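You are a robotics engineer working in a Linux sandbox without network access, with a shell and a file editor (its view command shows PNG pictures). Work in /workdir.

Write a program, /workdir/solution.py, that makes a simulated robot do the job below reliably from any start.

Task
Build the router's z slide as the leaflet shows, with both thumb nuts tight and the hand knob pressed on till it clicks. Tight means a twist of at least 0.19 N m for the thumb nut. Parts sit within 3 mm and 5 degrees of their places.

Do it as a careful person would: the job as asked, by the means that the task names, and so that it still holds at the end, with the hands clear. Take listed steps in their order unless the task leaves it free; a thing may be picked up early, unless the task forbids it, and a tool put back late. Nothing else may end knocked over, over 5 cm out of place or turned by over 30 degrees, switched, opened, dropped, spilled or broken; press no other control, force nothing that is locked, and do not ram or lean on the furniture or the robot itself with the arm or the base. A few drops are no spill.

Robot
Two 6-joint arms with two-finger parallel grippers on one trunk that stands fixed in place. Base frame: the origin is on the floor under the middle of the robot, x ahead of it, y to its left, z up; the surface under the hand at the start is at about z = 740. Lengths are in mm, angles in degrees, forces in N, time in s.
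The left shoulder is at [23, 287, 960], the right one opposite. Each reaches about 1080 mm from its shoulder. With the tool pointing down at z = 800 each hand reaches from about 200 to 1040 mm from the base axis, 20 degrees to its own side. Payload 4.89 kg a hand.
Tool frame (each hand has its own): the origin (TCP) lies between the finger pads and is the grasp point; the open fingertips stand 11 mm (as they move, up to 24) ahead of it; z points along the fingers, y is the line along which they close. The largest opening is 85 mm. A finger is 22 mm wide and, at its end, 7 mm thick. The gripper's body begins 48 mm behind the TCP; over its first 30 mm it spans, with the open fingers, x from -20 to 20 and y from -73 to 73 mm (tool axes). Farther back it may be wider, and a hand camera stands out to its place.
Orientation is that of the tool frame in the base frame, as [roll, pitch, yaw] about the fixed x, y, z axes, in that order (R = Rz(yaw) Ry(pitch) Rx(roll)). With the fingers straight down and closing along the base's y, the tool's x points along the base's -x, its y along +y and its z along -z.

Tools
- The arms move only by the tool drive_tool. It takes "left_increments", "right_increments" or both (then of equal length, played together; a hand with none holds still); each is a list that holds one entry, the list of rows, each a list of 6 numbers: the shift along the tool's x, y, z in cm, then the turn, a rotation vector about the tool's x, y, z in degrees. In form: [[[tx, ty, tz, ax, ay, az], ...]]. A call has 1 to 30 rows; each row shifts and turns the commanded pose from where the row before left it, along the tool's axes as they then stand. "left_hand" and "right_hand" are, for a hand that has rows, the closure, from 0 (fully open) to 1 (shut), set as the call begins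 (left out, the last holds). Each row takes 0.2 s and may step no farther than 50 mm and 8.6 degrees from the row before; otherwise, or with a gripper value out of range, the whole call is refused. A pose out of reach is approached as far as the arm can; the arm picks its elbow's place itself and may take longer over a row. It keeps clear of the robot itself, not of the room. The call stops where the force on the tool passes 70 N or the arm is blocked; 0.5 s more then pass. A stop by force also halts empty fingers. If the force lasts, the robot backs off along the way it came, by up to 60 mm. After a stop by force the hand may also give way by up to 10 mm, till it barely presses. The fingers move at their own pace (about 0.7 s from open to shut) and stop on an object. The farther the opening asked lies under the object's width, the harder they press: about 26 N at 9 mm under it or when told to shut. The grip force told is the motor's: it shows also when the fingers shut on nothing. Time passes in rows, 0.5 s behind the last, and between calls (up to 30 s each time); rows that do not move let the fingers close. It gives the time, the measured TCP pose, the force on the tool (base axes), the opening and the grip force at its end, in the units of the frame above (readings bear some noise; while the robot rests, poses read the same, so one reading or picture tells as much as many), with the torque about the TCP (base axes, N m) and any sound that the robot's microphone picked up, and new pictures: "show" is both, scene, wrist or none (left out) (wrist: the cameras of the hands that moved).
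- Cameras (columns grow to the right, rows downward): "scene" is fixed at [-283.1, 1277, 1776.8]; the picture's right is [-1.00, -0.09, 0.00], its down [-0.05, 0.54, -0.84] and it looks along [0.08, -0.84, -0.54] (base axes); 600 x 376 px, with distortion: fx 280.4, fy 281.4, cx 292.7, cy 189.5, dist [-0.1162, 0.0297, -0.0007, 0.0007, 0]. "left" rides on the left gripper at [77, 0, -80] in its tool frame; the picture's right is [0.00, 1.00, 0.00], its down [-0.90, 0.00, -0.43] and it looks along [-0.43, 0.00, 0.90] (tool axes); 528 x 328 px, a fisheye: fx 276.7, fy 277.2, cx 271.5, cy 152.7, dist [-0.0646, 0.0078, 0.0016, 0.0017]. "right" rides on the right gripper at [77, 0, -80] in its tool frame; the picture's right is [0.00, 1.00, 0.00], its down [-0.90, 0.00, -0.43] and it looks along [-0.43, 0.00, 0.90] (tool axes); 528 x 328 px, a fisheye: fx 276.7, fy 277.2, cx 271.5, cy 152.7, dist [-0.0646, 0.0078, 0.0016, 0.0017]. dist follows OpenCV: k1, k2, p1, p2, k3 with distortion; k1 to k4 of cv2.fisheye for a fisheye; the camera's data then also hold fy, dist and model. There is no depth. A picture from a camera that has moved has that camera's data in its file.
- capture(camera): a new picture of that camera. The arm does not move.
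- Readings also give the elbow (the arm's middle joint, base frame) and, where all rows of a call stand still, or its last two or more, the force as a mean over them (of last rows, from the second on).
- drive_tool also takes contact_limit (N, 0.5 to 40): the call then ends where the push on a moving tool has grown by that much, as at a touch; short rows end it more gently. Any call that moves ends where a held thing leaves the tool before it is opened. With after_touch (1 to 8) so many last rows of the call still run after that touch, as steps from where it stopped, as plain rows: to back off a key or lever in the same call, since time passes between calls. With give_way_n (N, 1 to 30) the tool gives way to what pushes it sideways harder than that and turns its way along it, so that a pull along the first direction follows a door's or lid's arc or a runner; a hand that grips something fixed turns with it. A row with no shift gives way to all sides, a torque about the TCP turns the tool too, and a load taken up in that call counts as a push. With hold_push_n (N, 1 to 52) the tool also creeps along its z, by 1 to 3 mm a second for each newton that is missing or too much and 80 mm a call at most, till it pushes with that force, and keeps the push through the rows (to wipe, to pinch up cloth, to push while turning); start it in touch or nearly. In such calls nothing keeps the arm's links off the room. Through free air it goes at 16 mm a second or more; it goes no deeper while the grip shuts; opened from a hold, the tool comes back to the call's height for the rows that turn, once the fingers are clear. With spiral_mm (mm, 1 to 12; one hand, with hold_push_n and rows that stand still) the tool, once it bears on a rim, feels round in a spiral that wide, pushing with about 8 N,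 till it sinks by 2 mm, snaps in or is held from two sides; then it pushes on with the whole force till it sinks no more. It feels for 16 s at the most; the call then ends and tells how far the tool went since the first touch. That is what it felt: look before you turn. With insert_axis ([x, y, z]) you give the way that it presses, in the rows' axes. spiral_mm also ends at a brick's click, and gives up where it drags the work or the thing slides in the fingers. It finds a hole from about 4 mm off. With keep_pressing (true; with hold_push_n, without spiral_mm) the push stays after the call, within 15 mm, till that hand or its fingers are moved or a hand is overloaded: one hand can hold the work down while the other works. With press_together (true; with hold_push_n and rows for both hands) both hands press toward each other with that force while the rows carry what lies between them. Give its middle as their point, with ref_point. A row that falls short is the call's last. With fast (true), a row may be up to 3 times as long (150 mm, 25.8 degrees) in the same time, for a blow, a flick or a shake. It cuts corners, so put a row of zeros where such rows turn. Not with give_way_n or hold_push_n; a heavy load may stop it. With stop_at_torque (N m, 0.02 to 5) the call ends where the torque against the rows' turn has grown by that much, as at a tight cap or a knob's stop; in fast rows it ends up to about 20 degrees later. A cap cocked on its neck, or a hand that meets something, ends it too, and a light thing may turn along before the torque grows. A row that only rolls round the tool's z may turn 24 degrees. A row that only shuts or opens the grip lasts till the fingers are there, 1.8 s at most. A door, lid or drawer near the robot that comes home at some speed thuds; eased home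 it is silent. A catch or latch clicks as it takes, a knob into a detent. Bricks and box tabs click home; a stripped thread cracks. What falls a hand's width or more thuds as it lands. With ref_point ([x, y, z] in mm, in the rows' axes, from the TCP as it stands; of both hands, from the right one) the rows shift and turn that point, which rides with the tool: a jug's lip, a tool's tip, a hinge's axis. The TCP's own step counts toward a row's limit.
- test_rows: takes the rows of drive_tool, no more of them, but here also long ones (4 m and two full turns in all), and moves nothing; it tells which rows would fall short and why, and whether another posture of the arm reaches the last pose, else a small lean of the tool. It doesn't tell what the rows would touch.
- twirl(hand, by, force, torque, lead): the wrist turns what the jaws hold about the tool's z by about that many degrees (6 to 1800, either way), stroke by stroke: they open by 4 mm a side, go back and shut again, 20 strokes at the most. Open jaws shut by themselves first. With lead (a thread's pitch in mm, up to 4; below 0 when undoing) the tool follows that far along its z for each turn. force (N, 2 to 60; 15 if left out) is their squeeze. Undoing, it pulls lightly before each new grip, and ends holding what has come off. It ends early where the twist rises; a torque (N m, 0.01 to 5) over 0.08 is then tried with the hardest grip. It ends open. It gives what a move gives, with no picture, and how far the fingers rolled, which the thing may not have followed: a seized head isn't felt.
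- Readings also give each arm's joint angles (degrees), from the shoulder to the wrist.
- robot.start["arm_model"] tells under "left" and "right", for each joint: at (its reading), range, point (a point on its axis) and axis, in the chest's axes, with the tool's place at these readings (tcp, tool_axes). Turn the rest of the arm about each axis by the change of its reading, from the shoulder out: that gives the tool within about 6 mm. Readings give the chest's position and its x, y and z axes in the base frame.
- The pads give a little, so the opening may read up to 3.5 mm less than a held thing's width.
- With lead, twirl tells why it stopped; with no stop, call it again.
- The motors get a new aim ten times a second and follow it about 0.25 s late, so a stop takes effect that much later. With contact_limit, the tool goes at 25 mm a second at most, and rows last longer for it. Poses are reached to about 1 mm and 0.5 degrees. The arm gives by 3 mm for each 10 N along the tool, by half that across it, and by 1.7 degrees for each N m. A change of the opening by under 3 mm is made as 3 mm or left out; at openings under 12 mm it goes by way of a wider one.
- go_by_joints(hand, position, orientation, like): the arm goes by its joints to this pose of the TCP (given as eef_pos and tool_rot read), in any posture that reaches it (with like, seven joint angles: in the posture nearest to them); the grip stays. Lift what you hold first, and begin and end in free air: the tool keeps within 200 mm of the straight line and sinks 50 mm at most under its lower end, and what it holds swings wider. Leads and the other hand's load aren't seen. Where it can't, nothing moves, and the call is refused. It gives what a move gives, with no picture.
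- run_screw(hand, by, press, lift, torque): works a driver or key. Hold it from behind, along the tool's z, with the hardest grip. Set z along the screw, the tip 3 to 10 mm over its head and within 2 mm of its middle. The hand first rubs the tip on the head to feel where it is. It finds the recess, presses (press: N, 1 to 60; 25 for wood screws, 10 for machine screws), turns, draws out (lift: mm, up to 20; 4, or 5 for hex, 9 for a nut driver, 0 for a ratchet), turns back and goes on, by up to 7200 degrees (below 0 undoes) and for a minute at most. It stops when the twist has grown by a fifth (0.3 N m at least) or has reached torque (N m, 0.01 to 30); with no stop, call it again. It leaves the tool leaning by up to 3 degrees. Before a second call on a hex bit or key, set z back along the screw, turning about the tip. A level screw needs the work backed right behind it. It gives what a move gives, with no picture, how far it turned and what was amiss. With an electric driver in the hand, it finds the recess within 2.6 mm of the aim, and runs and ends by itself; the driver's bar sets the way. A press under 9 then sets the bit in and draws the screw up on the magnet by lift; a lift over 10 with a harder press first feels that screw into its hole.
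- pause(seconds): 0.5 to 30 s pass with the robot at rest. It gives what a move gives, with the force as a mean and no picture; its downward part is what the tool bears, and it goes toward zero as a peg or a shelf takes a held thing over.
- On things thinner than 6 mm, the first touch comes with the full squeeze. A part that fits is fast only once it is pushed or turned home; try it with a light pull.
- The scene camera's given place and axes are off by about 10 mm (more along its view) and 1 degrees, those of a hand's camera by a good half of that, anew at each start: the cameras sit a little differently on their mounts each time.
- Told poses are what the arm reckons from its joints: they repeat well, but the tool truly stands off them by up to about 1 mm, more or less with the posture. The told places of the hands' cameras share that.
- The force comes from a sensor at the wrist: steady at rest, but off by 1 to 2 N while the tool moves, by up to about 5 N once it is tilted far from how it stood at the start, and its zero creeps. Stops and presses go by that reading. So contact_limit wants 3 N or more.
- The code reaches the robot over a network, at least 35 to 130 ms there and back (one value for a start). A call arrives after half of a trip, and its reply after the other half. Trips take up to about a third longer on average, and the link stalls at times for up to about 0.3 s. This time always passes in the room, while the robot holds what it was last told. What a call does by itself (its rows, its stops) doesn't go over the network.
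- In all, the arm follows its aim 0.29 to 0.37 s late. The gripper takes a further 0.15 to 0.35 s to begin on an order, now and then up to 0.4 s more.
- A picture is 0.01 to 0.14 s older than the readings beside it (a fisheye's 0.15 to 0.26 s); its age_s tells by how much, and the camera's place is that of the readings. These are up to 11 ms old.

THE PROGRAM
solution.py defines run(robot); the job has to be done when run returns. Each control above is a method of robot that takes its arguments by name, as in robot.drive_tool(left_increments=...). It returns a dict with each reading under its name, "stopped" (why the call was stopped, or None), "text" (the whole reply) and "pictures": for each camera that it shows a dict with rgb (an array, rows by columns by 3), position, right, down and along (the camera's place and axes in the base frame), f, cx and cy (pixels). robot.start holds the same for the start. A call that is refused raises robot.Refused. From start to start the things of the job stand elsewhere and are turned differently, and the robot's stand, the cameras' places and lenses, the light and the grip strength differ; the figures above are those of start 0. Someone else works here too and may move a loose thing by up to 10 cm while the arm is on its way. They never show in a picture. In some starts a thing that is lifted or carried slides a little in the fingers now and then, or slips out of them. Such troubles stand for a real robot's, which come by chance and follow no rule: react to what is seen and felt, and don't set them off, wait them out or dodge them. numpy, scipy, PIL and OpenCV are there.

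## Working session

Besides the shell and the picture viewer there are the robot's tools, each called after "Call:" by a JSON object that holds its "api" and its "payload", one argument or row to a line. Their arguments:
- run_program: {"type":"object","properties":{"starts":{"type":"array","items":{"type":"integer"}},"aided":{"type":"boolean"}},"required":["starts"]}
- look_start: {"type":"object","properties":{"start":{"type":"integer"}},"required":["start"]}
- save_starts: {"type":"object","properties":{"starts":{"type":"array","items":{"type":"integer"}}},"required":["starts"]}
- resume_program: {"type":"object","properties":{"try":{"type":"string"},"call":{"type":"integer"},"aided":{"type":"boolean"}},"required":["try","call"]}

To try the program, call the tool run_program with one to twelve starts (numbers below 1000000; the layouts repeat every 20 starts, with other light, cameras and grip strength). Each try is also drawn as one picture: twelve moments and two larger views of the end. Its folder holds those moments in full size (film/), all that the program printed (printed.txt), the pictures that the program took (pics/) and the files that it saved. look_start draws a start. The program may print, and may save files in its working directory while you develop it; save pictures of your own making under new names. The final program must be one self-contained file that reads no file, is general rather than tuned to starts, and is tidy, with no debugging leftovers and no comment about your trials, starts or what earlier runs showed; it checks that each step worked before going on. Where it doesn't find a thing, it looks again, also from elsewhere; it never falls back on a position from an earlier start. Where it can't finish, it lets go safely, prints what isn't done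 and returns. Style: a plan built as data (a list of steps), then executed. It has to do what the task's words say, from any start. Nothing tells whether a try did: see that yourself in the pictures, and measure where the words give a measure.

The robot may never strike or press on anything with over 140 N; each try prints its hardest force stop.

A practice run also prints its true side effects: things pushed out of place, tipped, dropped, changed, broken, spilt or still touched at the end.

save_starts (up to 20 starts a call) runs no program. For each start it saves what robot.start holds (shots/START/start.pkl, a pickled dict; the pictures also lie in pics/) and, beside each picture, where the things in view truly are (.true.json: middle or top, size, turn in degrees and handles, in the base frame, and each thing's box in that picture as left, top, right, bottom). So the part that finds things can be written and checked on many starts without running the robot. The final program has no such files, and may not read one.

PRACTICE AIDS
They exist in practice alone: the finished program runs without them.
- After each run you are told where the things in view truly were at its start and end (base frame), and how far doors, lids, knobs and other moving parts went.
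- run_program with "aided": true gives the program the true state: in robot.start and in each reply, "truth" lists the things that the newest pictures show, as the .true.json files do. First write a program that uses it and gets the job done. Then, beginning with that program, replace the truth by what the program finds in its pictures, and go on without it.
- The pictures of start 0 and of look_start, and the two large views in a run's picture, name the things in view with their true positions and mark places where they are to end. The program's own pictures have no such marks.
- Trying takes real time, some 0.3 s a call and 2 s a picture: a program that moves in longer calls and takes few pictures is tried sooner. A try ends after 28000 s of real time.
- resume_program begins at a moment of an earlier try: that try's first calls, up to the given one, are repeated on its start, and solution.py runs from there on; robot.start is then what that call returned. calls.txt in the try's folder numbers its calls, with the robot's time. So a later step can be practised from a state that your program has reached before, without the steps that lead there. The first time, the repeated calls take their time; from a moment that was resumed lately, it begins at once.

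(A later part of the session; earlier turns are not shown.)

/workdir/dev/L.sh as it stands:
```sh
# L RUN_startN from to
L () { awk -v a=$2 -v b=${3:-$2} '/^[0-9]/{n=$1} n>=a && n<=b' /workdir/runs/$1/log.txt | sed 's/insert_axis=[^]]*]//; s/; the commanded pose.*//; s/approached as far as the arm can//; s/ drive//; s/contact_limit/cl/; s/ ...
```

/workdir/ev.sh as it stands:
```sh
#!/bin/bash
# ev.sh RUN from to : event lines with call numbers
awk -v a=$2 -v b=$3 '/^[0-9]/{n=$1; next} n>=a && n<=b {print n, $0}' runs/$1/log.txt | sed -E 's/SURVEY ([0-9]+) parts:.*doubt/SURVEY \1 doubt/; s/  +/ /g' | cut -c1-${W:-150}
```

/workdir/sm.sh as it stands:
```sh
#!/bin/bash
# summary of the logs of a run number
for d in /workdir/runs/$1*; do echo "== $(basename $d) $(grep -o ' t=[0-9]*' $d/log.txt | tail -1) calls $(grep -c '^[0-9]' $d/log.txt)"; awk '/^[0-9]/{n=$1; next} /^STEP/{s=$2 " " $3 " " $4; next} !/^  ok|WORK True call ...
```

Call:
{"api": "run_program", "payload": {
  "starts": [160,161,162,163,164,165,166,167,168,169],
  "aided": true
}}

```text
start 160: the program ran to its end; ended at 1822 s after 652 calls; force stops 0; side effects: none; picture: runs/051_start160/film.png
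truly, at the start (base frame, mm): ball bearing middle [783.0, -206.0, 755.0], turned -83.0 degrees; guide rod middle [845.0, 270.0, 809.0], turned -90.0 degrees; flanged bush middle [991.0, -247.0, 757.0], turned -39.0 degrees; ball bearing middle [827.0, -178.0, 752.0], turned -86.0 degrees; guide rod middle [845.0, 160.0, 809.0], turned -90.0 degrees; rubber buffer middle [792.0, -262.0, 753.0], turned 91.0 degrees; flanged bush middle [691.0, -72.0, 757.0], turned 165.0 degrees; carriage middle [716.0, 241.0, 754.0], turned 9.0 degrees; lead screw middle [845.0, 215.0, 816.0], turned -90.0 degrees; top bridge middle [653.0, 48.0, 747.0], turned 11.0 degrees; spacer middle [685.0, -126.0, 745.0], turned -65.0 degrees; thumb nut middle [660.0, -209.0, 748.0], turned -152.0 degrees; thumb nut middle [627.0, -21.0, 748.0], turned 125.0 degrees; hand knob middle [870.0, -14.0, 750.0], turned -6.0 degrees
truly, at the end (base frame, mm): ball bearing middle [796.0, 0.0, 878.0], turned -83.0 degrees; guide rod middle [795.0, 34.0, 817.0], turned -21.0 degrees; flanged bush middle [796.0, 34.0, 803.0], turned 30.0 degrees; guide rod middle [795.0, -34.0, 817.0], turned 179.0 degrees; flanged bush middle [795.0, -34.0, 803.0], turned -119.0 degrees; carriage middle [796.0, 0.0, 798.0], turned 90.0 degrees; lead screw middle [795.0, 0.0, 837.0], turned -90.0 degrees; top bridge middle [796.0, 0.0, 873.0], turned 90.0 degrees; spacer middle [796.0, 0.0, 887.0], turned 2.0 degrees; thumb nut middle [795.0, 62.0, 887.0], turned -113.0 degrees; thumb nut middle [795.0, -62.0, 887.0], turned 159.0 degrees; hand knob middle [795.0, 0.0, 902.0], turned 137.0 degrees; flat box right lid wing middle [668.0, 664.0, 741.0], turned to 0.0 degrees (shut 90.0, open 0.0)
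truly, parts that move: flat box right lid wing turns from 90 (shut) to 0 (open) degrees: 0 at the start, 0 to 0 on the way, 0 at the end; flat box lid flap turns from 90 (shut) to 0 (open) degrees: 0 at the start, 0 to 0 on the way, 0 at the end

start 161: the program ran to its end; ended at 2000 s after 731 calls; force stops 0; side effects: none; picture: runs/051_start161/film.png
truly, at the start (base frame, mm): ball bearing middle [589.0, -178.0, 752.0], turned -77.0 degrees; guide rod middle [645.0, 270.0, 809.0], turned -90.0 degrees; rubber buffer middle [442.0, -275.0, 745.0], turned -133.0 degrees; flanged bush middle [673.0, -57.0, 757.0], turned 175.0 degrees; ball bearing middle [640.0, -160.0, 760.0], turned -90.0 degrees; guide rod middle [645.0, 160.0, 809.0], turned -90.0 degrees; rubber buffer middle [498.0, -12.0, 745.0], turned -92.0 degrees; flanged bush middle [407.0, -332.0, 757.0], turned -105.0 degrees; carriage middle [549.0, 251.0, 754.0], turned 166.0 degrees; lead screw middle [645.0, 215.0, 816.0], turned -90.0 degrees; top bridge middle [474.0, 140.0, 747.0], turned -160.0 degrees; spacer middle [387.0, -17.0, 745.0], turned -16.0 degrees; thumb nut middle [565.0, -109.0, 748.0], turned -131.0 degrees; thumb nut middle [535.0, -267.0, 748.0], turned 133.0 degrees; hand knob middle [349.0, 43.0, 750.0], turned 117.0 degrees
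truly, at the end (base frame, mm): ball bearing middle [595.0, 0.0, 878.0], turned -74.0 degrees; guide rod middle [595.0, 34.0, 817.0], turned -146.0 degrees; flanged bush middle [595.0, -34.0, 803.0], turned -121.0 degrees; guide rod middle [595.0, -34.0, 817.0], turned -22.0 degrees; rubber buffer middle [595.0, -34.0, 779.0], turned -14.0 degrees; flanged bush middle [595.0, 34.0, 803.0], turned 7.0 degrees; carriage middle [595.0, 0.0, 798.0], turned 91.0 degrees; lead screw middle [595.0, 0.0, 837.0], turned -90.0 degrees; top bridge middle [595.0, 0.0, 873.0], turned -90.0 degrees; spacer middle [595.0, 0.0, 887.0], turned 51.0 degrees; thumb nut middle [595.0, -62.0, 887.0], turned 170.0 degrees; thumb nut middle [595.0, 62.0, 887.0], turned 167.0 degrees; hand knob middle [595.0, 0.0, 902.0], turned 50.0 degrees; flat box lid flap middle [570.0, 570.0, 741.0], turned to 0.0 degrees (shut 90.0, open 0.0); flat box right lid wing middle [468.0, 664.0, 741.0], turned to 0.0 degrees (shut 90.0, open 0.0); flat box lid middle [570.0, 667.0, 741.0], turned to 0.0 degrees (shut 90.0, open 0.0)
truly, parts that move: flat box lid flap turns from 90 (shut) to 0 (open) degrees: 0 at the start, 0 to 0 on the way, 0 at the end; flat box right lid wing turns from 90 (shut) to 0 (open) degrees: 0 at the start, 0 to 0 on the way, 0 at the end; flat box lid turns from 90 (shut) to 0 (open) degrees: 0 at the start, 0 to 0 on the way, 0 at the end; flat box left lid wing turns from 90 (shut) to 0 (open) degrees: 0 at the start, 0 to 0 on the way, 0 at the end; flat box back wall turns from 90 (shut) to 0 (open) degrees: -0 at the start, -0 to -0 on the way, -0 at the end; flat box right back ear turns from 90 (shut) to 0 (open) degrees: 0 at the start, 0 to 0 on the way, 0 at the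 end

start 162: the program ran to its end; ended at 2036 s after 716 calls; force stops 0; side effects: none; picture: runs/051_start162/film.png
truly, at the start (base frame, mm): ball bearing middle [692.0, -210.0, 754.0], turned -80.0 degrees; guide rod middle [745.0, 270.0, 809.0], turned -90.0 degrees; rubber buffer middle [900.0, -281.0, 745.0], turned 44.0 degrees; flanged bush middle [785.0, -322.0, 757.0], turned -3.0 degrees; ball bearing middle [720.0, -155.0, 752.0], turned -91.0 degrees; guide rod middle [745.0, 160.0, 809.0], turned -90.0 degrees; rubber buffer middle [755.0, -73.0, 745.0], turned -89.0 degrees; flanged bush middle [781.0, -19.0, 757.0], turned -153.0 degrees; carriage middle [520.0, -30.0, 754.0], turned 169.0 degrees; lead screw middle [745.0, 215.0, 816.0], turned -90.0 degrees; top bridge middle [824.0, 124.0, 747.0], turned 89.0 degrees; spacer middle [614.0, -86.0, 745.0], turned -109.0 degrees; thumb nut middle [655.0, 112.0, 748.0], turned -126.0 degrees; thumb nut middle [820.0, -159.0, 748.0], turned 164.0 degrees; hand knob middle [528.0, -316.0, 750.0], turned 72.0 degrees
truly, at the end (base frame, mm): ball bearing middle [695.0, 0.0, 878.0], turned -39.0 degrees; guide rod middle [695.0, 34.0, 817.0], turned -166.0 degrees; flanged bush middle [695.0, 34.0, 803.0], turned 79.0 degrees; guide rod middle [695.0, -34.0, 817.0], turned -156.0 degrees; flanged bush middle [695.0, -34.0, 803.0], turned 167.0 degrees; carriage middle [695.0, 0.0, 798.0], turned 90.0 degrees; lead screw middle [695.0, 0.0, 837.0], turned -90.0 degrees; top bridge middle [695.0, 0.0, 873.0], turned 90.0 degrees; spacer middle [695.0, 0.0, 887.0], turned -96.0 degrees; thumb nut middle [695.0, -62.0, 887.0], turned -161.0 degrees; thumb nut middle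 [695.0, 62.0, 887.0], turned -167.0 degrees; hand knob middle [695.0, 0.0, 902.0], turned 140.0 degrees; flat box lid flap middle [670.0, 570.0, 741.0], turned to 0.0 degrees (shut 90.0, open 0.0)
truly, parts that move: flat box right lid wing turns from 90 (shut) to 0 (open) degrees: 0 at the start, 0 to 0 on the way, 0 at the end; flat box lid flap turns from 90 (shut) to 0 (open) degrees: 0 at the start, 0 to 0 on the way, 0 at the end; flat box lid turns from 90 (shut) to 0 (open) degrees: 0 at the start, 0 to 0 on the way, 0 at the end; flat box right back ear turns from 90 (shut) to 0 (open) degrees: 0 at the start, 0 to 0 on the way, 0 at the end

start 163: the program ran to its end; ended at 1773 s after 624 calls; force stops 0; side effects: none; picture: runs/051_start163/film.png
truly, at the start (base frame, mm): ball bearing middle [785.0, -126.0, 755.0], turned -83.0 degrees; guide rod middle [845.0, 320.0, 809.0], turned -90.0 degrees; rubber buffer middle [597.0, 136.0, 745.0], turned -100.0 degrees; flanged bush middle [687.0, 1.0, 757.0], turned 56.0 degrees; ball bearing middle [838.0, -125.0, 756.0], turned -84.0 degrees; guide rod middle [845.0, 210.0, 809.0], turned -90.0 degrees; rubber buffer middle [653.0, 100.0, 745.0], turned -6.0 degrees; flanged bush middle [880.0, -19.0, 757.0], turned -150.0 degrees; carriage middle [708.0, 195.0, 754.0], turned -80.0 degrees; lead screw middle [845.0, 265.0, 816.0], turned -90.0 degrees; top bridge middle [610.0, 306.0, 747.0], turned -109.0 degrees; spacer middle [646.0, 48.0, 745.0], turned -137.0 degrees; thumb nut middle [794.0, -280.0, 748.0], turned -52.0 degrees; thumb nut middle [664.0, -211.0, 748.0], turned -119.0 degrees; hand knob middle [640.0, -142.0, 750.0], turned -5.0 degrees
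truly, at the end (base frame, mm): guide rod middle [795.0, 84.0, 817.0], turned -167.0 degrees; flanged bush middle [795.0, 84.0, 803.0], turned -27.0 degrees; ball bearing middle [795.0, 50.0, 878.0], turned -91.0 degrees; guide rod middle [795.0, 16.0, 817.0], turned -155.0 degrees; rubber buffer middle [795.0, 16.0, 779.0], turned -86.0 degrees; flanged bush middle [795.0, 16.0, 803.0], turned -168.0 degrees; carriage middle [795.0, 50.0, 798.0], turned -89.0 degrees; lead screw middle [795.0, 50.0, 837.0], turned -90.0 degrees; top bridge middle [795.0, 50.0, 873.0], turned -90.0 degrees; spacer middle [795.0, 50.0, 887.0], turned 156.0 degrees; thumb nut middle [795.0, 112.0, 887.0], turned -80.0 degrees; thumb nut middle [795.0, -12.0, 887.0], turned -85.0 degrees; hand knob middle [795.0, 50.0, 902.0], turned 62.0 degrees; flat box right lid wing middle [668.0, 714.0, 741.0], turned to 0.0 degrees (shut 90.0, open 0.0)
truly, parts that move: flat box right lid wing turns from 90 (shut) to 0 (open) degrees: 0 at the start, 0 to 0 on the way, 0 at the end; flat box lid flap turns from 90 (shut) to 0 (open) degrees: 0 at the start, 0 to 0 on the way, 0 at the end; flat box lid turns from 90 (shut) to 0 (open) degrees: 0 at the start, 0 to 0 on the way, 0 at the end; flat box left lid wing turns from 90 (shut) to 0 (open) degrees: 0 at the start, 0 to 0 on the way, 0 at the end

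start 164: the program ran to its end; ended at 2142 s after 767 calls; force stops 0; side effects: none; picture: runs/051_start164/film.png
truly, at the start (base frame, mm): ball bearing middle [631.0, -27.0, 755.0], turned -78.0 degrees; guide rod middle [695.0, 420.0, 809.0], turned -90.0 degrees; rubber buffer middle [446.0, 101.0, 745.0], turned 130.0 degrees; flanged bush middle [544.0, 149.0, 757.0], turned -51.0 degrees; ball bearing middle [674.0, -28.0, 752.0], turned -94.0 degrees; guide rod middle [695.0, 310.0, 809.0], turned -90.0 degrees; rubber buffer middle [614.0, -192.0, 745.0], turned -14.0 degrees; flanged bush middle [444.0, -27.0, 757.0], turned -168.0 degrees; carriage middle [566.0, 273.0, 754.0], turned -129.0 degrees; lead screw middle [695.0, 365.0, 816.0], turned -90.0 degrees; top bridge middle [505.0, 470.0, 747.0], turned -57.0 degrees; spacer middle [449.0, 35.0, 745.0], turned 160.0 degrees; thumb nut middle [472.0, 174.0, 748.0], turned 161.0 degrees; thumb nut middle [496.0, -202.0, 748.0], turned 154.0 degrees; hand knob middle [722.0, 53.0, 750.0], turned 123.0 degrees
truly, at the end (base frame, mm): ball bearing middle [645.0, 151.0, 878.0], turned -101.0 degrees; guide rod middle [645.0, 184.0, 817.0], turned -155.0 degrees; rubber buffer middle [645.0, 117.0, 779.0], turned 16.0 degrees; flanged bush middle [645.0, 116.0, 803.0], turned -125.0 degrees; guide rod middle [645.0, 116.0, 817.0], turned -167.0 degrees; flanged bush middle [645.0, 184.0, 803.0], turned -85.0 degrees; carriage middle [645.0, 150.0, 798.0], turned -90.0 degrees; lead screw middle [645.0, 150.0, 837.0], turned -53.0 degrees; top bridge middle [646.0, 150.0, 873.0], turned -90.0 degrees; spacer middle [645.0, 150.0, 887.0], turned 94.0 degrees; thumb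 nut middle [645.0, 88.0, 887.0], turned 60.0 degrees; thumb nut middle [645.0, 212.0, 887.0], turned -170.0 degrees; hand knob middle [645.0, 150.0, 902.0], turned 124.0 degrees; motor terminal middle [620.0, -599.0, 761.0], turned -90.0 degrees; motor terminal middle [620.0, -645.0, 761.0], turned -90.0 degrees; processor module middle [675.0, -615.0, 758.0], turned -90.0 degrees
truly, parts that move: flat box lid flap turns from 90 (shut) to 0 (open) degrees: 0 at the start, 0 to 0 on the way, 0 at the end; flat box right lid wing turns from 90 (shut) to 0 (open) degrees: 0 at the start, 0 to 0 on the way, 0 at the end; flat box lid turns from 90 (shut) to 0 (open) degrees: 0 at the start, 0 to 0 on the way, 0 at the end

start 165: the program ran to its end; ended at 1891 s after 632 calls; force stops 0; side effects: none; picture: runs/051_start165/film.png
truly, at the start (base frame, mm): ball bearing middle [730.0, -160.0, 760.0], turned -90.0 degrees; guide rod middle [795.0, 270.0, 809.0], turned -90.0 degrees; flanged bush middle [632.0, -165.0, 750.0], turned -108.0 degrees; ball bearing middle [778.0, -192.0, 752.0], turned -99.0 degrees; guide rod middle [795.0, 160.0, 809.0], turned -90.0 degrees; rubber buffer middle [706.0, -345.0, 745.0], turned 102.0 degrees; flanged bush middle [838.0, -75.0, 757.0], turned -135.0 degrees; carriage middle [597.0, 193.0, 754.0], turned -82.0 degrees; lead screw middle [795.0, 215.0, 816.0], turned -90.0 degrees; top bridge middle [616.0, 22.0, 747.0], turned 179.0 degrees; spacer middle [613.0, -132.0, 745.0], turned 70.0 degrees; thumb nut middle [674.0, 112.0, 748.0], turned 11.0 degrees; thumb nut middle [539.0, -72.0, 748.0], turned -86.0 degrees; hand knob middle [709.0, 177.0, 750.0], turned -32.0 degrees
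truly, at the end (base frame, mm): guide rod middle [745.0, 34.0, 817.0], turned -157.0 degrees; flanged bush middle [745.0, 34.0, 803.0], turned 75.0 degrees; ball bearing middle [745.0, 0.0, 878.0], turned -98.0 degrees; guide rod middle [745.0, -34.0, 817.0], turned -166.0 degrees; flanged bush middle [745.0, -34.0, 803.0], turned -67.0 degrees; carriage middle [745.0, 0.0, 798.0], turned -90.0 degrees; lead screw middle [745.0, 0.0, 837.0], turned -90.0 degrees; top bridge middle [745.0, 0.0, 873.0], turned 90.0 degrees; spacer middle [745.0, 0.0, 887.0], turned 138.0 degrees; thumb nut middle [745.0, -62.0, 887.0], turned -89.0 degrees; thumb nut middle [745.0, 62.0, 887.0], turned -49.0 degrees; hand knob middle [745.0, 0.0, 902.0], turned -101.0 degrees; flat box right lid wing middle [618.0, 664.0, 741.0], turned to 0.0 degrees (shut 90.0, open 0.0); flat box lid flap middle [720.0, 570.0, 741.0], turned to 0.0 degrees (shut 90.0, open 0.0)
truly, parts that move: flat box right lid wing turns from 90 (shut) to 0 (open) degrees: 0 at the start, 0 to 0 on the way, 0 at the end; flat box lid flap turns from 90 (shut) to 0 (open) degrees: 0 at the start, 0 to 0 on the way, 0 at the end; flat box right back ear turns from 90 (shut) to 0 (open) degrees: 0 at the start, 0 to 0 on the way, 0 at the end; flat box lid turns from 90 (shut) to 0 (open) degrees: 0 at the start, 0 to 0 on the way, 0 at the end

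start 166: the program ran to its end; ended at 1732 s after 578 calls; force stops 0; side effects: none; picture: runs/051_start166/film.png
truly, at the start (base frame, mm): ball bearing middle [593.0, -106.0, 752.0], turned -85.0 degrees; guide rod middle [645.0, 370.0, 809.0], turned -90.0 degrees; rubber buffer middle [481.0, 185.0, 745.0], turned 121.0 degrees; flanged bush middle [485.0, -190.0, 757.0], turned -150.0 degrees; ball bearing middle [640.0, -60.0, 760.0], turned -90.0 degrees; guide rod middle [645.0, 260.0, 809.0], turned -90.0 degrees; rubber buffer middle [705.0, 191.0, 745.0], turned -148.0 degrees; flanged bush middle [442.0, -13.0, 757.0], turned -132.0 degrees; carriage middle [691.0, 85.0, 754.0], turned -139.0 degrees; lead screw middle [645.0, 315.0, 816.0], turned -90.0 degrees; top bridge middle [556.0, 447.0, 747.0], turned 166.0 degrees; spacer middle [697.0, -46.0, 745.0], turned 37.0 degrees; thumb nut middle [481.0, -242.0, 748.0], turned -167.0 degrees; thumb nut middle [621.0, -236.0, 748.0], turned -32.0 degrees; hand knob middle [442.0, 50.0, 750.0], turned -79.0 degrees
truly, at the end (base frame, mm): ball bearing middle [595.0, 100.0, 878.0], turned -22.0 degrees; guide rod middle [595.0, 134.0, 817.0], turned -158.0 degrees; flanged bush middle [595.0, 134.0, 803.0], turned 119.0 degrees; guide rod middle [595.0, 66.0, 817.0], turned -157.0 degrees; rubber buffer middle [595.0, 66.0, 779.0], turned -104.0 degrees; flanged bush middle [595.0, 66.0, 803.0], turned -52.0 degrees; carriage middle [595.0, 100.0, 798.0], turned -90.0 degrees; lead screw middle [595.0, 100.0, 837.0], turned -90.0 degrees; top bridge middle [596.0, 100.0, 873.0], turned 90.0 degrees; spacer middle [595.0, 100.0, 887.0], turned 106.0 degrees; thumb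 nut middle [595.0, 162.0, 887.0], turned -132.0 degrees; thumb nut middle [595.0, 38.0, 887.0], turned -51.0 degrees; hand knob middle [595.0, 100.0, 902.0], turned -146.0 degrees; motor terminal middle [570.0, -649.0, 761.0], turned -90.0 degrees; motor terminal middle [570.0, -695.0, 761.0], turned -90.0 degrees; flat box lid flap middle [570.0, 670.0, 741.0], turned to 0.0 degrees (shut 90.0, open 0.0)
truly, parts that move: flat box lid flap turns from 90 (shut) to 0 (open) degrees: 0 at the start, 0 to 0 on the way, 0 at the end; flat box right lid wing turns from 90 (shut) to 0 (open) degrees: 0 at the start, 0 to 0 on the way, 0 at the end; flat box left lid wing turns from 90 (shut) to 0 (open) degrees: 0 at the start, 0 to 0 on the way, 0 at the end; flat box lid turns from 90 (shut) to 0 (open) degrees: 0 at the start, 0 to 0 on the way, 0 at the end; flat box back wall turns from 90 (shut) to 0 (open) degrees: -0 at the start, -0 to -0 on the way, -0 at the end

start 167: the program ran to its end; ended at 1816 s after 617 calls; force stops 0; side effects: none; picture: runs/051_start167/film.png
truly, at the start (base frame, mm): ball bearing middle [732.0, -100.0, 752.0], turned -79.0 degrees; guide rod middle [745.0, 370.0, 809.0], turned -90.0 degrees; rubber buffer middle [476.0, -37.0, 745.0], turned -12.0 degrees; flanged bush middle [823.0, 16.0, 757.0], turned 179.0 degrees; ball bearing middle [688.0, -111.0, 755.0], turned -83.0 degrees; guide rod middle [745.0, 260.0, 809.0], turned -90.0 degrees; rubber buffer middle [594.0, -241.0, 745.0], turned 141.0 degrees; flanged bush middle [760.0, 43.0, 757.0], turned -35.0 degrees; carriage middle [843.0, 376.0, 754.0], turned -37.0 degrees; lead screw middle [745.0, 315.0, 816.0], turned -90.0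 degrees; top bridge middle [560.0, 30.0, 747.0], turned 107.0 degrees; spacer middle [781.0, -16.0, 745.0], turned 168.0 degrees; thumb nut middle [645.0, 224.0, 748.0], turned -173.0 degrees; thumb nut middle [524.0, -175.0, 748.0], turned 19.0 degrees; hand knob middle [519.0, -95.0, 750.0], turned -128.0 degrees; flat box lid flap middle [670.0, 670.0, 741.0], turned to 0.0 degrees (shut 90.0, open 0.0)
truly, at the end (base frame, mm): guide rod middle [695.0, 134.0, 817.0], turned -158.0 degrees; rubber buffer middle [695.0, 66.0, 779.0], turned -48.0 degrees; flanged bush middle [695.0, 134.0, 803.0], turned 104.0 degrees; ball bearing middle [695.0, 100.0, 878.0], turned -53.0 degrees; guide rod middle [695.0, 66.0, 817.0], turned -157.0 degrees; flanged bush middle [695.0, 66.0, 803.0], turned -64.0 degrees; carriage middle [695.0, 101.0, 798.0], turned -90.0 degrees; lead screw middle [695.0, 100.0, 837.0], turned -90.0 degrees; top bridge middle [695.0, 101.0, 873.0], turned 90.0 degrees; spacer middle [695.0, 100.0, 887.0], turned -155.0 degrees; thumb nut middle [695.0, 38.0, 887.0], turned 155.0 degrees; thumb nut middle [695.0, 162.0, 887.0], turned 54.0 degrees; hand knob middle [695.0, 100.0, 902.0], turned -60.0 degrees; motor terminal middle [670.0, -649.0, 761.0], turned -90.0 degrees; motor terminal middle [670.0, -695.0, 761.0], turned -90.0 degrees; flat box lid flap middle [670.0, 670.0, 741.0], turned to 0.0 degrees (shut 90.0, open 0.0)
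truly, parts that move: flat box lid flap turns from 90 (shut) to 0 (open) degrees: 0 at the start, 0 to 0 on the way, 0 at the end; flat box left lid wing turns from 90 (shut) to 0 (open) degrees: 0 at the start, 0 to 0 on the way, 0 at the end; flat box right lid wing turns from 90 (shut) to 0 (open) degrees: 0 at the start, 0 to 0 on the way, 0 at the end

start 168: the program ran to its end; ended at 1796 s after 620 calls; force stops 0; side effects: none; picture: runs/051_start168/film.png
truly, at the start (base frame, mm): ball bearing middle [741.0, -196.0, 752.0], turned -86.0 degrees; guide rod middle [795.0, 270.0, 809.0], turned -90.0 degrees; rubber buffer middle [562.0, -242.0, 745.0], turned 68.0 degrees; flanged bush middle [605.0, -241.0, 757.0], turned 103.0 degrees; ball bearing middle [790.0, -160.0, 760.0], turned -90.0 degrees; guide rod middle [795.0, 160.0, 809.0], turned -90.0 degrees; rubber buffer middle [623.0, -175.0, 745.0], turned 159.0 degrees; flanged bush middle [891.0, -143.0, 757.0], turned -93.0 degrees; carriage middle [623.0, 89.0, 754.0], turned 0.0 degrees; lead screw middle [795.0, 215.0, 816.0], turned -90.0 degrees; top bridge middle [658.0, 222.0, 747.0], turned 156.0 degrees; spacer middle [632.0, -136.0, 745.0], turned 34.0 degrees; thumb nut middle [816.0, 11.0, 748.0], turned 158.0 degrees; thumb nut middle [545.0, 22.0, 748.0], turned 87.0 degrees; hand knob middle [653.0, -43.0, 750.0], turned -7.0 degrees
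truly, at the end (base frame, mm): ball bearing middle [745.0, 0.0, 878.0], turned -86.0 degrees; guide rod middle [745.0, 34.0, 817.0], turned -158.0 degrees; flanged bush middle [745.0, 34.0, 803.0], turned 179.0 degrees; flanged bush middle [745.0, -34.0, 803.0], turned -17.0 degrees; carriage middle [745.0, -1.0, 798.0], turned -90.0 degrees; lead screw middle [745.0, 0.0, 837.0], turned -90.0 degrees; top bridge middle [745.0, 0.0, 873.0], turned 90.0 degrees; spacer middle [745.0, 0.0, 887.0], turned 120.0 degrees; thumb nut middle [745.0, 62.0, 887.0], turned -166.0 degrees; thumb nut middle [745.0, -62.0, 887.0], turned -4.0 degrees; hand knob middle [745.0, 0.0, 902.0], turned 59.0 degrees; flat box lid flap middle [720.0, 570.0, 741.0], turned to 0.0 degrees (shut 90.0, open 0.0)
truly, parts that move: flat box right lid wing turns from 90 (shut) to 0 (open) degrees: 0 at the start, 0 to 0 on the way, 0 at the end; flat box lid flap turns from 90 (shut) to 0 (open) degrees: 0 at the start, 0 to 0 on the way, 0 at the end; flat box right back ear turns from 90 (shut) to 0 (open) degrees: 0 at the start, 0 to 0 on the way, 0 at the end; flat box lid turns from 90 (shut) to 0 (open) degrees: 0 at the start, 0 to 0 on the way, 0 at the end

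start 169: the program ran to its end; ended at 1892 s after 640 calls; force stops 0; side effects: none; picture: runs/051_start169/film.png
truly, at the start (base frame, mm): ball bearing middle [732.0, -75.0, 756.0], turned -86.0 degrees; guide rod middle [795.0, 370.0, 809.0], turned -90.0 degrees; rubber buffer middle [688.0, -163.0, 745.0], turned -130.0 degrees; flanged bush middle [885.0, -220.0, 757.0], turned 54.0 degrees; ball bearing middle [790.0, -60.0, 760.0], turned -90.0 degrees; guide rod middle [795.0, 260.0, 809.0], turned -90.0 degrees; rubber buffer middle [867.0, 40.0, 745.0], turned 49.0 degrees; flanged bush middle [614.0, -14.0, 757.0], turned 24.0 degrees; carriage middle [639.0, 461.0, 754.0], turned -170.0 degrees; lead screw middle [795.0, 315.0, 816.0], turned -90.0 degrees; top bridge middle [620.0, 96.0, 747.0], turned -120.0 degrees; spacer middle [569.0, -91.0, 745.0], turned 60.0 degrees; thumb nut middle [808.0, -14.0, 748.0], turned -49.0 degrees; thumb nut middle [712.0, -225.0, 748.0], turned -16.0 degrees; hand knob middle [523.0, 84.0, 750.0], turned 89.0 degrees
truly, at the end (base frame, mm): ball bearing middle [745.0, 100.0, 878.0], turned -83.0 degrees; guide rod middle [745.0, 134.0, 817.0], turned -167.0 degrees; flanged bush middle [745.0, 134.0, 803.0], turned 136.0 degrees; guide rod middle [745.0, 66.0, 817.0], turned -158.0 degrees; rubber buffer middle [745.0, 66.0, 779.0], turned -27.0 degrees; flanged bush middle [745.0, 66.0, 803.0], turned 105.0 degrees; carriage middle [745.0, 99.0, 798.0], turned -90.0 degrees; lead screw middle [745.0, 100.0, 837.0], turned -90.0 degrees; top bridge middle [745.0, 100.0, 873.0], turned -90.0 degrees; spacer middle [745.0, 100.0, 887.0], turned 127.0 degrees; thumb nut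 middle [745.0, 38.0, 887.0], turned -83.0 degrees; thumb nut middle [745.0, 162.0, 887.0], turned 159.0 degrees; hand knob middle [745.0, 100.0, 902.0], turned 21.0 degrees; motor terminal middle [720.0, -649.0, 761.0], turned -90.0 degrees
truly, parts that move: flat box lid flap turns from 90 (shut) to 0 (open) degrees: 0 at the start, 0 to 0 on the way, 0 at the end; flat box left lid wing turns from 90 (shut) to 0 (open) degrees: 0 at the start, 0 to 0 on the way, 0 at the end; flat box right lid wing turns from 90 (shut) to 0 (open) degrees: 0 at the start, 0 to 0 on the way, 0 at the end
```

```bash
cd /workdir; ./sm.sh 051 130 30 | grep -v -E "HELD \[ ?-?[0-2]\.[0-9]? +-?[0-2]\.[0-9]? +-?[0-2]\.[0-9]? ?\]|SEAT 0.00"
```

```text
== 051_start160  t=1822 calls 652
99 [first guide rod] first guide rod: stopped in row 10 (left hand): the held thing left the tool
109 SEAT 0.10 dz 14.8 None
410 [top bridge ] top bridge: the fingers met something on the way down to the bridge
418 SEAT 0.10 dz 39.1 None
652 [hand knob ] The z slide is built.
== 051_start161  t=2000 calls 731
43 MOVE right pick [ 565 -119 770 90 24] a 0 w 26.0 place [ 426 -130 770 0 24] cost 17
52 MOVE right pick [ 565 -113 768 90 0] a -4 w 26.0 place [ 431 -130 768 0 0] cost 15
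218 [second buffer ] second buffer: stopped in row 22 (right hand): the held thing left the tool
263 MOVE right pick [403 -20 771 -11 0] a 0 w 10 place [475 30 771 -90 0] cost 12
290 MOVE left pick [462 31 767 0 36] a 0 w 20.0 place [474 5 758 -60 -54] cost 21
416 [second bush ] second bush: stopped in row 15 (right hand): the held thing left the tool
731 The z slide is built.
== 051_start162  t=2036 calls 716
475 [second thumb nut] second thumb nut: stopped in row 15 (right hand): the held thing left the tool
501 MISSING 1
538 MOVE right pick [760 -71 770 -1 -28] a 4 w 26.0 place [546 10 771 0 -28] cost 21
564 MOVE left pick [511 12 767 0 36] a 4 w 26.0 place [546 -7 763 -60 -54] cost 40
592 MOVE right pick [527 27 764 120 -60] a 0 w 26.0 place [527 10 766 0 30] cost 15
716 [hand knob ] The z slide is built.
== 051_start163  t=1772 calls 624
359 [top bridge ] top bridge: the bridge is no longer where it was
367 SEAT 0.16 dz 39.2 None
502 [second thumb nut] MOVE right pick [ 794 -280 768 -75 0] a 0 w 26.0 place [604 160 768 0 0] cost 9
624 [hand knob ] The z slide is built.
== 051_start164  t=2141 calls 767
60 [lower bearing ] lower bearing: stopped in row 28 (right hand): the held thing left the tool
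89 MISSING 1
109 MISSING 1
296 [carriage ] carriage: stopped in row 5 (left hand): the held thing left the tool
324 MISSING 1
344 MISSING 1
405 [first bush ] PRESS bush 2.0
474 [lead screw ] HELD [-4.9 1.3 19.8] m 0.44 screw [650.3 153.3 884.5] T6/5 err [ 0.3 1.3 -0.5]
482 WORK False calls 7 left 7.2
614 PRESS nut 2.1
620 PRESS nut 2.2
633 [second thumb nut] EXAM 0.00 nut [ 496.8 -203.1 747.4] T0/0 err [-55.2 -54.1 -0.6]
761 PRESS knob -1.9
767 The z slide is built.
== 051_start165  t=1891 calls 632
223 [carriage ] carriage: the carriage is no longer where it was
333 [second bush ] MOVE right pick [ 646 -193 764 -63 -56] a 0 w 22.0 place [ 535 -200 790 0 27] cost 15
632 [hand knob ] The z slide is built.
== 051_start166  t=1732 calls 578
308 [second bush ] HELD [-3.6 -0.4 0.7] m 0.55 bush [591.6 128.6 908.1] T1/1 err [-1.4 -1.4 -0.9]
578 The z slide is built.
== 051_start167  t=1815 calls 617
162 [first buffer ] first buffer: the buffer is no longer where it was
617 [hand knob ] The z slide is built.
== 051_start168  t=1795 calls 620
43 MOVE left pick [ 820 14 769 -165 8] a 0 w 26.0 place [542 30 769 0 8] cost 13
51 MOVE left pick [816 13 768 0 0] a 0 w 26.0 place [546 -80 768 0 0] cost 8
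534 [spacer ] EXAM 0.00 spacer [ 632.9 -134.1 745. ] T0/0 err [95.9 14.9 0. ]
620 [hand knob ] The z slide is built.
== 051_start169  t=1891 calls 640
221 [carriage ] carriage: the carriage is no longer where it was
516 [second thumb nut] MOVE right pick [ 712 -225 768 82 0] a 0 w 26.0 place [585 200 768 0 0] cost 9
640 [hand knob ] The z slide is built.
```

```bash
cd /workdir && source dev/L.sh; L 051_start160 398 411 | cut -c1-190; W=120 ./ev.sh 051_start164 60 130;  W=120 ./ev.sh 051_start164 290 360; W=120 ./ev.sh 051_start164 470 625 | grep -E "STEP|bearing|PRESS|MISS|WORK"
```

```text
398 l d=[2,-0,58] t=941.4 p=[636,27,870] r=[179,2,-130] f=[0,-0,0] w=85.3 g=0.1 
399 l PIC look_at examine new
400 l d=[-0,0,-1] t=942.6 p=[636,27,871] r=[179,2,-130] f=[1,0,0] w=85.3 g=0.0 
401 l hand=0.0 d=[-38,1,-4] t=945.6 p=[670,47,871] r=[-179,-17,179] f=[0,-0,0] w=85.3 g=0.0 
402 l PIC look_at examine new
403 l hand=0.0 d=[37,4,5] t=948.8 p=[636,67,871] r=[179,2,130] f=[0,-0,-0] w=85.3 g=0.1 
404 l d=[0,-0,1] t=950.0 p=[635,67,870] r=[179,2,130] f=[0,-0,0] w=85.3 g=0.1 
405 l PIC look_at examine new
  ok EXAM 0.69 bridge [652.5  48.2 747] T0/0 err [-0.5  0.2  0]
  ok MOVE left pick [652  48 765  11   0] a 0 w 40 place [795  -1 891  90   0] cost 8
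406 l hand=0.39 d=[-21,-11,0] t=955.6 p=[652,48,870] r=[-179,-0,-169] f=[0,0,0] w=52.1 g=0.2 
407 l d=[-0,-0,64] t=957.7 p=[652,48,806] r=[-179,-0,-169] f=[0,0,0] w=52.1 g=0.1 [bridge [653,48,747] 11/0] 
408 l PIC confirm new take
  ok CONF q 0.82 shift [ 0.1 -0.2  0. ] bridge [652.5  47.9 747] T0/0 err [-0.5 -0.1  0]
409 l d=[0,-0,8] t=958.8 p=[652,48,798] r=[-179,-0,-169] f=[0,-0,0] w=52.1 g=0.1 [bridge [628,94,747] 12/0] 
410 l cl=7 d=[0,-0,33] t=961.1 p=[652,47,774] r=[179,0,-169] f=[0,-0,1] w=52.4 g=0.0 [bridge [628,94,747] 12/0] row 9 (left hand): TOUCH
top bridge: the fingers met something on the way down to the bridge
411 l d=[0,0,-155] t=964.2 p=[652,47,929] r=[179,0,-169] f=[0,0,0] w=52.1 g=0.0 
60 lower bearing: stopped in row 28 (right hand): the held thing left the tool
71 SEAT 0.00 dz None None
89 ok SURVEY 14 doubt 
89 MISSING 1
109 ok SURVEY 14 doubt 
109 MISSING 1
118 ok EXAM 0.75 bearing [673.6 -26.5 752.9] T3/0 err [-0.4 1.5 0.9]
118 ok MOVE right pick [674 -26 775 52 0] a 0 w 22.0 place [644 151 795 120 -1] cost 13
123 ok CONF q 0.81 shift [-0.8 -0.9 -0. ] bearing [672.8 -27.4 752.9] T3/0 err [-1.2 0.6 0.9]
292 ok CONF q 0.64 shift [ 0.3 -0.2 -0. ] carriage [565.7 274.2 753.9] T0/0 err [-0.3 1.2 -0.1]
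296 carriage: stopped in row 5 (left hand): the held thing left the tool
307 SEAT 0.00 dz None None
324 ok SURVEY 14 doubt carriage
324 MISSING 1
344 ok SURVEY 14 doubt 
344 MISSING 1
353 ok EXAM 0.60 carriage [564.4 274. 753.9] T0/0 err [-0.6 1. -0.1]
353 ok MOVE left pick [ 564 274 778 -129 0] a 0 w 36 place [645 151 823 -90 0] cost 8
356 ok CONF q 0.65 shift [ 0.6 0.2 -0. ] carriage [565. 274.2 753.9] T0/0 err [ 0. 1.2 -0.1]
482 WORK False calls 7 left 7.2
488 ok PRESS screw 0.6
492 STEP top bridge
517 WORK True calls 2 left -4.1
523 ok PRESS bridge 1.6
526 STEP upper bearing
554 ok EXAM 0.61 bearing [622.1 280.9 744.2] T1/180 err [-0.9 1.9 1.2]
557 ok CONF q 0.62 shift [0.1 0.2 0. ] bearing [622.2 281.1 744.2] T1/180 err [-0.8 2.1 1.2]
567 ok HELD [-1.1 0.4 1. ] m 0.55 bearing [645.7 150.4 921.6] T1/180 err [-0.3 -0.6 -1.4]
569 ok WORK True calls 1 left -3.2
575 ok PRESS bearing 1.4
578 ok SEAT 0.66 dz 1.8 bearing [644. 151.3 880.3] T0/180 err [-1. 1.3 2.3]
578 STEP first thumb nut
602 ok WORK True calls 1 left -0.6
614 PRESS nut 2.1
620 PRESS nut 2.2
623 STEP second thumb nut
```

```bash
cd /workdir && cat dev/t_surv.py; sed -n '1,/^def in_jaws/p' src/c_2find.py | grep -v "^$"
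```

```text
# replays surveys of runs
exec(open('/workdir/dev/t_v.py').read())
import os,resource
def surveys(run):
    pics=[]
    for line in open(f'/workdir/runs/{run}/log.txt'):
        m=re.match(r'(\d+) . PIC (.*)',line)
        if m: pics=pics+[int(m[1])] if 'look_round' in m[2] else []
        if 'SURVEY' in line and pics: yield pics; pics=[]
def resurvey(run,pics,after=None):
    d=load(f'/workdir/runs/{run}/p{pics[-1]}.pkl'); first='calibrate' in d['by']
    nxt=[f for f in files(run) if int(re.findall(r'p(\d+)\.pkl',f)[0])>pics[-1]]
    D=[load(f'/workdir/runs/{run}/p{n}.pkl') for n in pics]
    M={}
    if first:
        for f in nxt[:60]:
            e=load(f); M.setdefault(e['side'],e['state']['mount'])
            if len(M)==2: break
    V=[mkview(e,M.get(e['side'],e['state']['mount'])) for e in D]
    T=things_of(load(nxt[0]) if first else d)
    class B(Bench):
        def __init__(s): s.fixtures={t.kind:t for t in T if t.kind in (*FIXTURES,'leaflet')}; s.parts=[] if first else [t for t in T if t.kind not in s.fixtures]
    e=Eyes(B()); e.sort_out(V)
    TR={(t['name'],tuple(t['centre'])):t for v in V for t in v.d['truth'] or []}
    return e,V,list(TR.values())
def report(e,TR):
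    s=''
    for p in e.bench.loose_parts:
        x,er=nearest(TR,p)
        if np.linalg.norm(er)>6 or x and min(abs(p.tilt-x['tilt']),abs(180-p.tilt-x['tilt']))>30: s+=f" {p.kind}{p.pos.round().astype(int).tolist()}T{p.tilt:.0f}/{x and x['tilt']} e{np.linalg.norm(er):.0f}"
    return f"{len(e.bench.parts)} parts; wrong:{s}; doubt "+' '.join(f"{p.kind}{p.pos.round().astype(int).tolist()}".replace(' ','') for p in e.doubtful if e.missing(p.kind))
if __name__=='__main__':
    for run in sys.argv[1:]:
        S=list(surveys(run)); k=os.environ.get('N')
        for pics in ([S[int(i)] for i in k.split()] if k else S):
            t0=time.time(); e,V,TR=resurvey(run,pics)
            print(run,pics[-1],report(e,TR),f'{time.time()-t0:.0f}s',resource.getrusage(0).ru_maxrss//1000,'MB',flush=True)
def in_rack(kind, rack, y):
    return Thing(kind, rack.at([0, y, SHAFTS[kind]]), np.eye(3))
def near(thing, others):
    return [other for other in others if np.linalg.norm((other.pos - thing.pos)[:2]) < 260]
def best_views(thing, views, others, count):
    """Those of the views that show the thing best."""
    points = thing.points[::7]
    def worth(view):
        seen = ~view.blind[view.index(points)] & ~hidden(points, view.eye, others)
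        return seen.mean() / np.linalg.norm(view.eye - thing.pos) ** 2
    return sorted(views, key=worth)[-count:]
def spin_of(thing):
    """The leeway of a thing's turn about the vertical, where that shows at all."""
    return 0 if thing.is_round and not 8 < thing.tilt < 172 else 15
def plausibility(thing, others):
    """1, or less as the thing would lie deep in the table or in another. An upright one may stand in a hole."""
    depth = TABLE - thing.points[:, 2].min()
    for other in others:
        solids = SHAPES[other.kind][:1 if other.kind == "board" else None] * (other.kind != "leaflet")
        if thing.is_standing_shaft:
            solids = solids[2:] * (other.kind == "base")
        elif thing.tilt <= 20:
            solids = solids[:1] * (other.kind in FIXTURES)
        local = (thing.points - other.pos) @ other.rot
        depth = max([depth] + [depth_in(solid, local).max() for solid in solids])
    return 1 - 0.1 * np.clip(depth - 1.5, 0, 4)
def propped(thing):
    """The thing with one side lifted, as where it has come to lie on something."""
    along = heading(thing.rot[:, 2 if thing.is_round else 0])
    sideways = [] if thing.kind in SHAFTS else product((90, 270), (20,))
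    for yaw, angle in [*product((0, 180), (7, 14, 22)), *sideways] if thing.is_long else product(range(0, 360, 60), (20,)):
        turn = Rotation.from_rotvec(angle * about_z(along + yaw)[:, 1], degrees=True).as_matrix()
        leaning = Thing(thing.kind, thing.pos.copy(), turn @ thing.rot)
        leaning.pos[2] += thing.points[:, 2].min() - leaning.points[:, 2].min()
        yield leaning
def settle(guess, views, others, thorough=False):
    """Fits a part to the views, first as it would rest on a level ground, then as it may lean."""
    others = near(guess, others)
    views = best_views(guess, views, others, 4 + thorough)
    thing, quality = fit_edges(guess, views, [4, 4, 0.1, 0, 0, spin_of(guess)], others, (6, 4, 3, 2, 1.5))
    quality *= plausibility(thing, others)
    starts = [thing] if guess.kind in ("bearing", *SHAFTS) or quality < 0.5 else []
    if thorough and starts and not guess.is_standing_shaft:
        starts += propped(thing)
    to_beat = quality + 0.06
    for start in starts:
        leeway = [3, 3, 0.1 if guess.is_standing_shaft else 3, 8, 8, spin_of(guess)]
        leaning, better = fit_edges(start, views, leeway, others, (4, 3, 2, 2, 1.5, 1.5))
        better *= plausibility(leaning, others)
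        if better > to_beat:
            thing, quality, to_beat = leaning, better, better
    return Sighting(quality * colour_match(thing, views, others), thing)
def variants(rough):
    """The poses that a rough guess at a part may stand for."""
    kind, both_ways = rough.kind, [rough.rot, rough.rot * [1, -1, -1]][:1 + (rough.kind not in SYMMETRIC)]
    if kind in SHAFTS:
        return [Thing(kind, rough.at([0, 0, slide]), rot) for slide in (0, 8, -8, 16, -16) for rot in both_ways]
    if rough.is_round:
        return [Thing(kind, rough.pos, rot) for rot in both_ways + [stance.rot for stance in stances(kind)]]
    return [Thing(kind, rough.pos, rough.rot @ resting(kind, roll=roll).rot) for roll in range(0, 180, 30)]
def fit_freely(rough, views, others):
    """Fits a part that may have caught on something, at any height and in any attitude."""
    others = near(rough, others)
    views, lean, sightings = best_views(rough, views, others, 6), 5 * rough.is_long, []
    for guess in variants(rough):
        seen, _ = fit_edges(guess, views, [5, 5, 5, lean, lean, spin_of(guess)], others, (12, 9, 7, 5, 4, 3))
        seen, quality = fit_edges(seen, views, [3, 3, 3, 10, 10, spin_of(guess)], others, (4, 3, 2, 2, 1.5, 1.5))
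        sightings.append(Sighting(0.9 * quality * plausibility(seen, others) * colour_match(seen, views, others), seen))
    return best_of(sightings)
def sided(bridge, lead, views, others):
    """The bridge with its top on the side where the pocket shows. One that stands on edge is taken to be as supposed."""
    turned = Thing(bridge.kind, bridge.pos, bridge.rot * [1, -1, -1])
    if 40 < bridge.tilt < 140:
        return bridge if bridge.rot[:, 2] @ lead.rot[:, 2] > 0 else turned
    up, down = (bridge, turned) if bridge.tilt < 90 else (turned, bridge)
    _, quality = fit_edges(Thing("pocket", up.pos, up.rot), views, [0.5, 0.5, 0, 0, 0, 0], others, (2, 1.5))
    return up if quality > 0.25 else down
def grounded(part, others):
    """The part, let down if it seems to hover level just over the base or the slide."""
    ground = np.median(Relief(others, 0).under(part.points))
    gap = part.points[:, 2].min() - ground
    is_hovering = ground > TABLE + 10 and part.tilt < 8 and 0 < gap < 7
    return Thing(part.kind, part.pos - [0, 0, gap * is_hovering], part.rot)
def by_the_leaflet(kind, views, leaflet, others):
    """Guesses at a shaft that has rolled against the leaflet, where it shows only as a bulge of the white foot."""
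    plan, (across, along) = Map(views, others, leaflet.pos[:2], (200, 300), 2), np.mgrid[-26:10:0.5, -290:291]
    cells = (leaflet.at(np.dstack([across, along, 0 * along]))[..., :2] - plan.grid[0, 0]) / plan.cell
    blue = ndimage.map_coordinates(plan.share(BLUE_TABLE, 0), np.moveaxis(cells, -1, 0), order=1) > 0.5
    foot = np.where(blue[:8].all(0), 0.5 * blue.sum(0) - 26, np.nan)
    deepest, middle = 3, None
    for at in range(85, len(foot) - 85, 2):
        before, body, after = (foot[at + first:at + last] for first, last in ((-85, -68), (-58, 58), (68, 85)))
        if all(np.isfinite(piece).mean() > 0.6 for piece in (before, body, after)):
            depth = min(np.nanmean(before), np.nanmean(after)) - np.nanmean(body)
            if depth > deepest:
                deepest, middle = depth, leaflet.at([np.nanmedian(body) + 2.5, along[0, at], 0])
    lying = [resting(kind, heading(leaflet.rot[:, 1]) + turn, TILT_WHEN_LYING.get(kind, 90)) for turn in (0, 180)]
    return [stance.carried_by(middle, np.eye(3)) for stance in lying if middle is not None]
def best_of(sightings):
    return max(sightings, key=lambda sighting: sighting.merit, default=Sighting(0.0, None))
def in_jaws(held, own, beside, others):
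```

```bash
cd /workdir && sed -n '/^class Eyes/,/def confirm/p' src/c_2find.py | sed -n '/def survey/,$p' | grep -v "^$"; grep PIC runs/051_start164/log.txt | awk '$1>71 && $1<110 {printf "%s ", $1}'
```

```text
    def survey(self, extra=()):
        """Looks over the whole table again, each time from other places; and round the base, if a part is missed.
        extra names kinds of which one more is looked for, since a listed one may be something else.
        """
        self.wanted = Counter([*(step.part for step in PLAN), *extra])
        self.surveys += 1
        shift, turn = about_z(140 * self.surveys) @ [40, 0, 0], (0, 25, -25)[self.surveys % 3]
        arms = sorted(self.bench.arms, key=lambda arm: arm.is_home)
        views = [view for arm in arms for view in self.look_round(arm, TOUR, shift, turn)]
        if not views:
            raise Mishap("no hand can get to look over the table")
        self.sort_out(views)
        if any(map(self.missing, SEARCH_ORDER)):
            self.search(arms[::-1], turn / 2, views)
    def search(self, arms, turn, views):
        """Looks for missed parts from close round the base, and then in any attitude and at any height."""
        views = [view for arm in arms for view in self.look_round(arm, ROUND_BASE, turn=turn)] + views
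        plan = self.sort_out(views)
        for kind in filter(self.missing, SEARCH_ORDER):
            known = self.bench.things()
            guesses = Volume(views, known, self.table, kind).guesses(5)
            self.take_stock(plan, [[fit_freely(guess, views, known).thing] for guess in guesses], 0.3)
    def sort_out(self, views):
        """Renews the list of loose parts from the views: first where parts were or belong, then anywhere. Returns their map."""
        bench = self.bench
        former = bench.loose_parts
        homes = [in_rack(kind, bench.fixtures["rack"], y) for kind, y in product(SHAFTS, RACK_HOLES)]
        bench.parts, self.doubtful = [part for part in bench.parts if part.fitted], []
        plan = Map(views, bench.things(), bench.fixtures["base"].at([20, 0, 0])[:2], (320, 450), 2)
        if self.table is None:
            self.table = plan.table_top()
        for leads, least in ((former, 0.18), (homes, 0.3)):
            for kind in filter(self.missing, SEARCH_ORDER):
                self.take_stock(plan, [[part] for part in leads if part.kind == kind], least)
        for kind in filter(self.missing, SEARCH_ORDER):
            self.take_stock(plan, plan.candidates(stances(kind), self.table, self.missing(kind) + 3), 0.3)
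        if self.missing("rod"):
            on_its_way = square((bench.fixtures["base"].pos + bench.fixtures["rack"].pos) / 2, 170)
            self.take_stock(plan, plan.candidates([resting("rod")], on_its_way, 4, least=0.2), 0.35)
        for kind in filter(self.missing, SHAFTS):
            leaflet = bench.fixtures["leaflet"]
            self.take_stock(plan, [by_the_leaflet(kind, views, leaflet, bench.things(but=leaflet))], 0.3)
        return plan
    def missing(self, kind):
        return max(self.wanted[kind] - sum(part.kind == kind for part in self.bench.parts), 0)
    def take_stock(self, plan, places, least):
        """Lists the parts that the map's views show at the places, each of which is a list of guesses."""
        sightings = [best_of(settle(guess, plan.views, self.bench.things()) for guess in guesses) for guesses in places]
        for merit, part in sorted(sightings, key=lambda sighting: -sighting.merit):
            if merit > 0.12 and self.is_new(part):
                if merit > least and self.missing(part.kind):
                    self.bench.parts.append(part)
                    plan.explain(part)
                else:
                    self.doubtful.append(part)
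    def is_new(self, part):
        return all(np.linalg.norm(part.pos - other.pos) > 12 for other in self.bench.parts)
    def each(self, kind, order):
        """Yields the loose parts of a kind, each after a close look at it."""
        leads = sorted(self.bench.loose_parts, key=order) + self.doubtful
        return filter(None, (self.check_on(lead) for lead in leads if lead.kind == kind))
    def check_on(self, lead):
        """Replaces a supposed part by what a close look shows. Returns that, or None."""
        merit, part = self.examine(lead)
        for things in (self.doubtful, self.bench.parts):
            if lead in things:
                things.remove(lead)
        if merit < (0.3 if lead.kind in SHAFTS else 0.36) or not self.is_new(part):
            return None
        part.rot = top_up(part)
        self.bench.parts.append(part)
        return part
    def examine(self, lead):
        """Looks at a supposed part from three sides, and from more if it lies or is not clear."""
        arm, others = self.arm_for(lead.pos), self.bench.things(but=lead)
        distance, half = np.ptp(lead.points, axis=0).max() / 2 + np.array([150, 45])
        views, sighting = [], Sighting(0.0, None)
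        for sides in (((50, 28), (0, 8), (-50, 28)), ((0, 45), (0, -12))):
            views += [view for yaw, slant in sides for view in self.look_at(arm, lead.pos, distance, yaw, slant, lead)]
            guesses = [lead]
            if views and not lead.is_standing_shaft:
                plan = Map(views, others, lead.pos[:2], (half, half), 1)
                guesses += sum(plan.candidates(stances(lead.kind), square(lead.pos, 30 if lead.is_long else 18), 1, least=0.15), [])
            sighting = best_of(settle(guess, views, others, thorough=True) for guess in guesses if views)
            if sighting.merit < 0.1 or lead.is_standing_shaft or sighting.merit > 0.45 and sighting.thing.tilt < 40:
                break
        if 0.1 < sighting.merit < 0.4 and not lead.is_standing_shaft:
            sighting = best_of([sighting, fit_freely(sighting.thing, views, others)])
        if views and lead.kind == "bridge":
            return sighting._replace(thing=sided(sighting.thing, lead, views, others))
        if views and lead.kind == "bearing":
            return sighting._replace(thing=grounded(sighting.thing, others))
        return sighting
    def confirm(self, arm, part):
74 76 78 80 83 85 87 89 92 96 99 103 106 109 
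```

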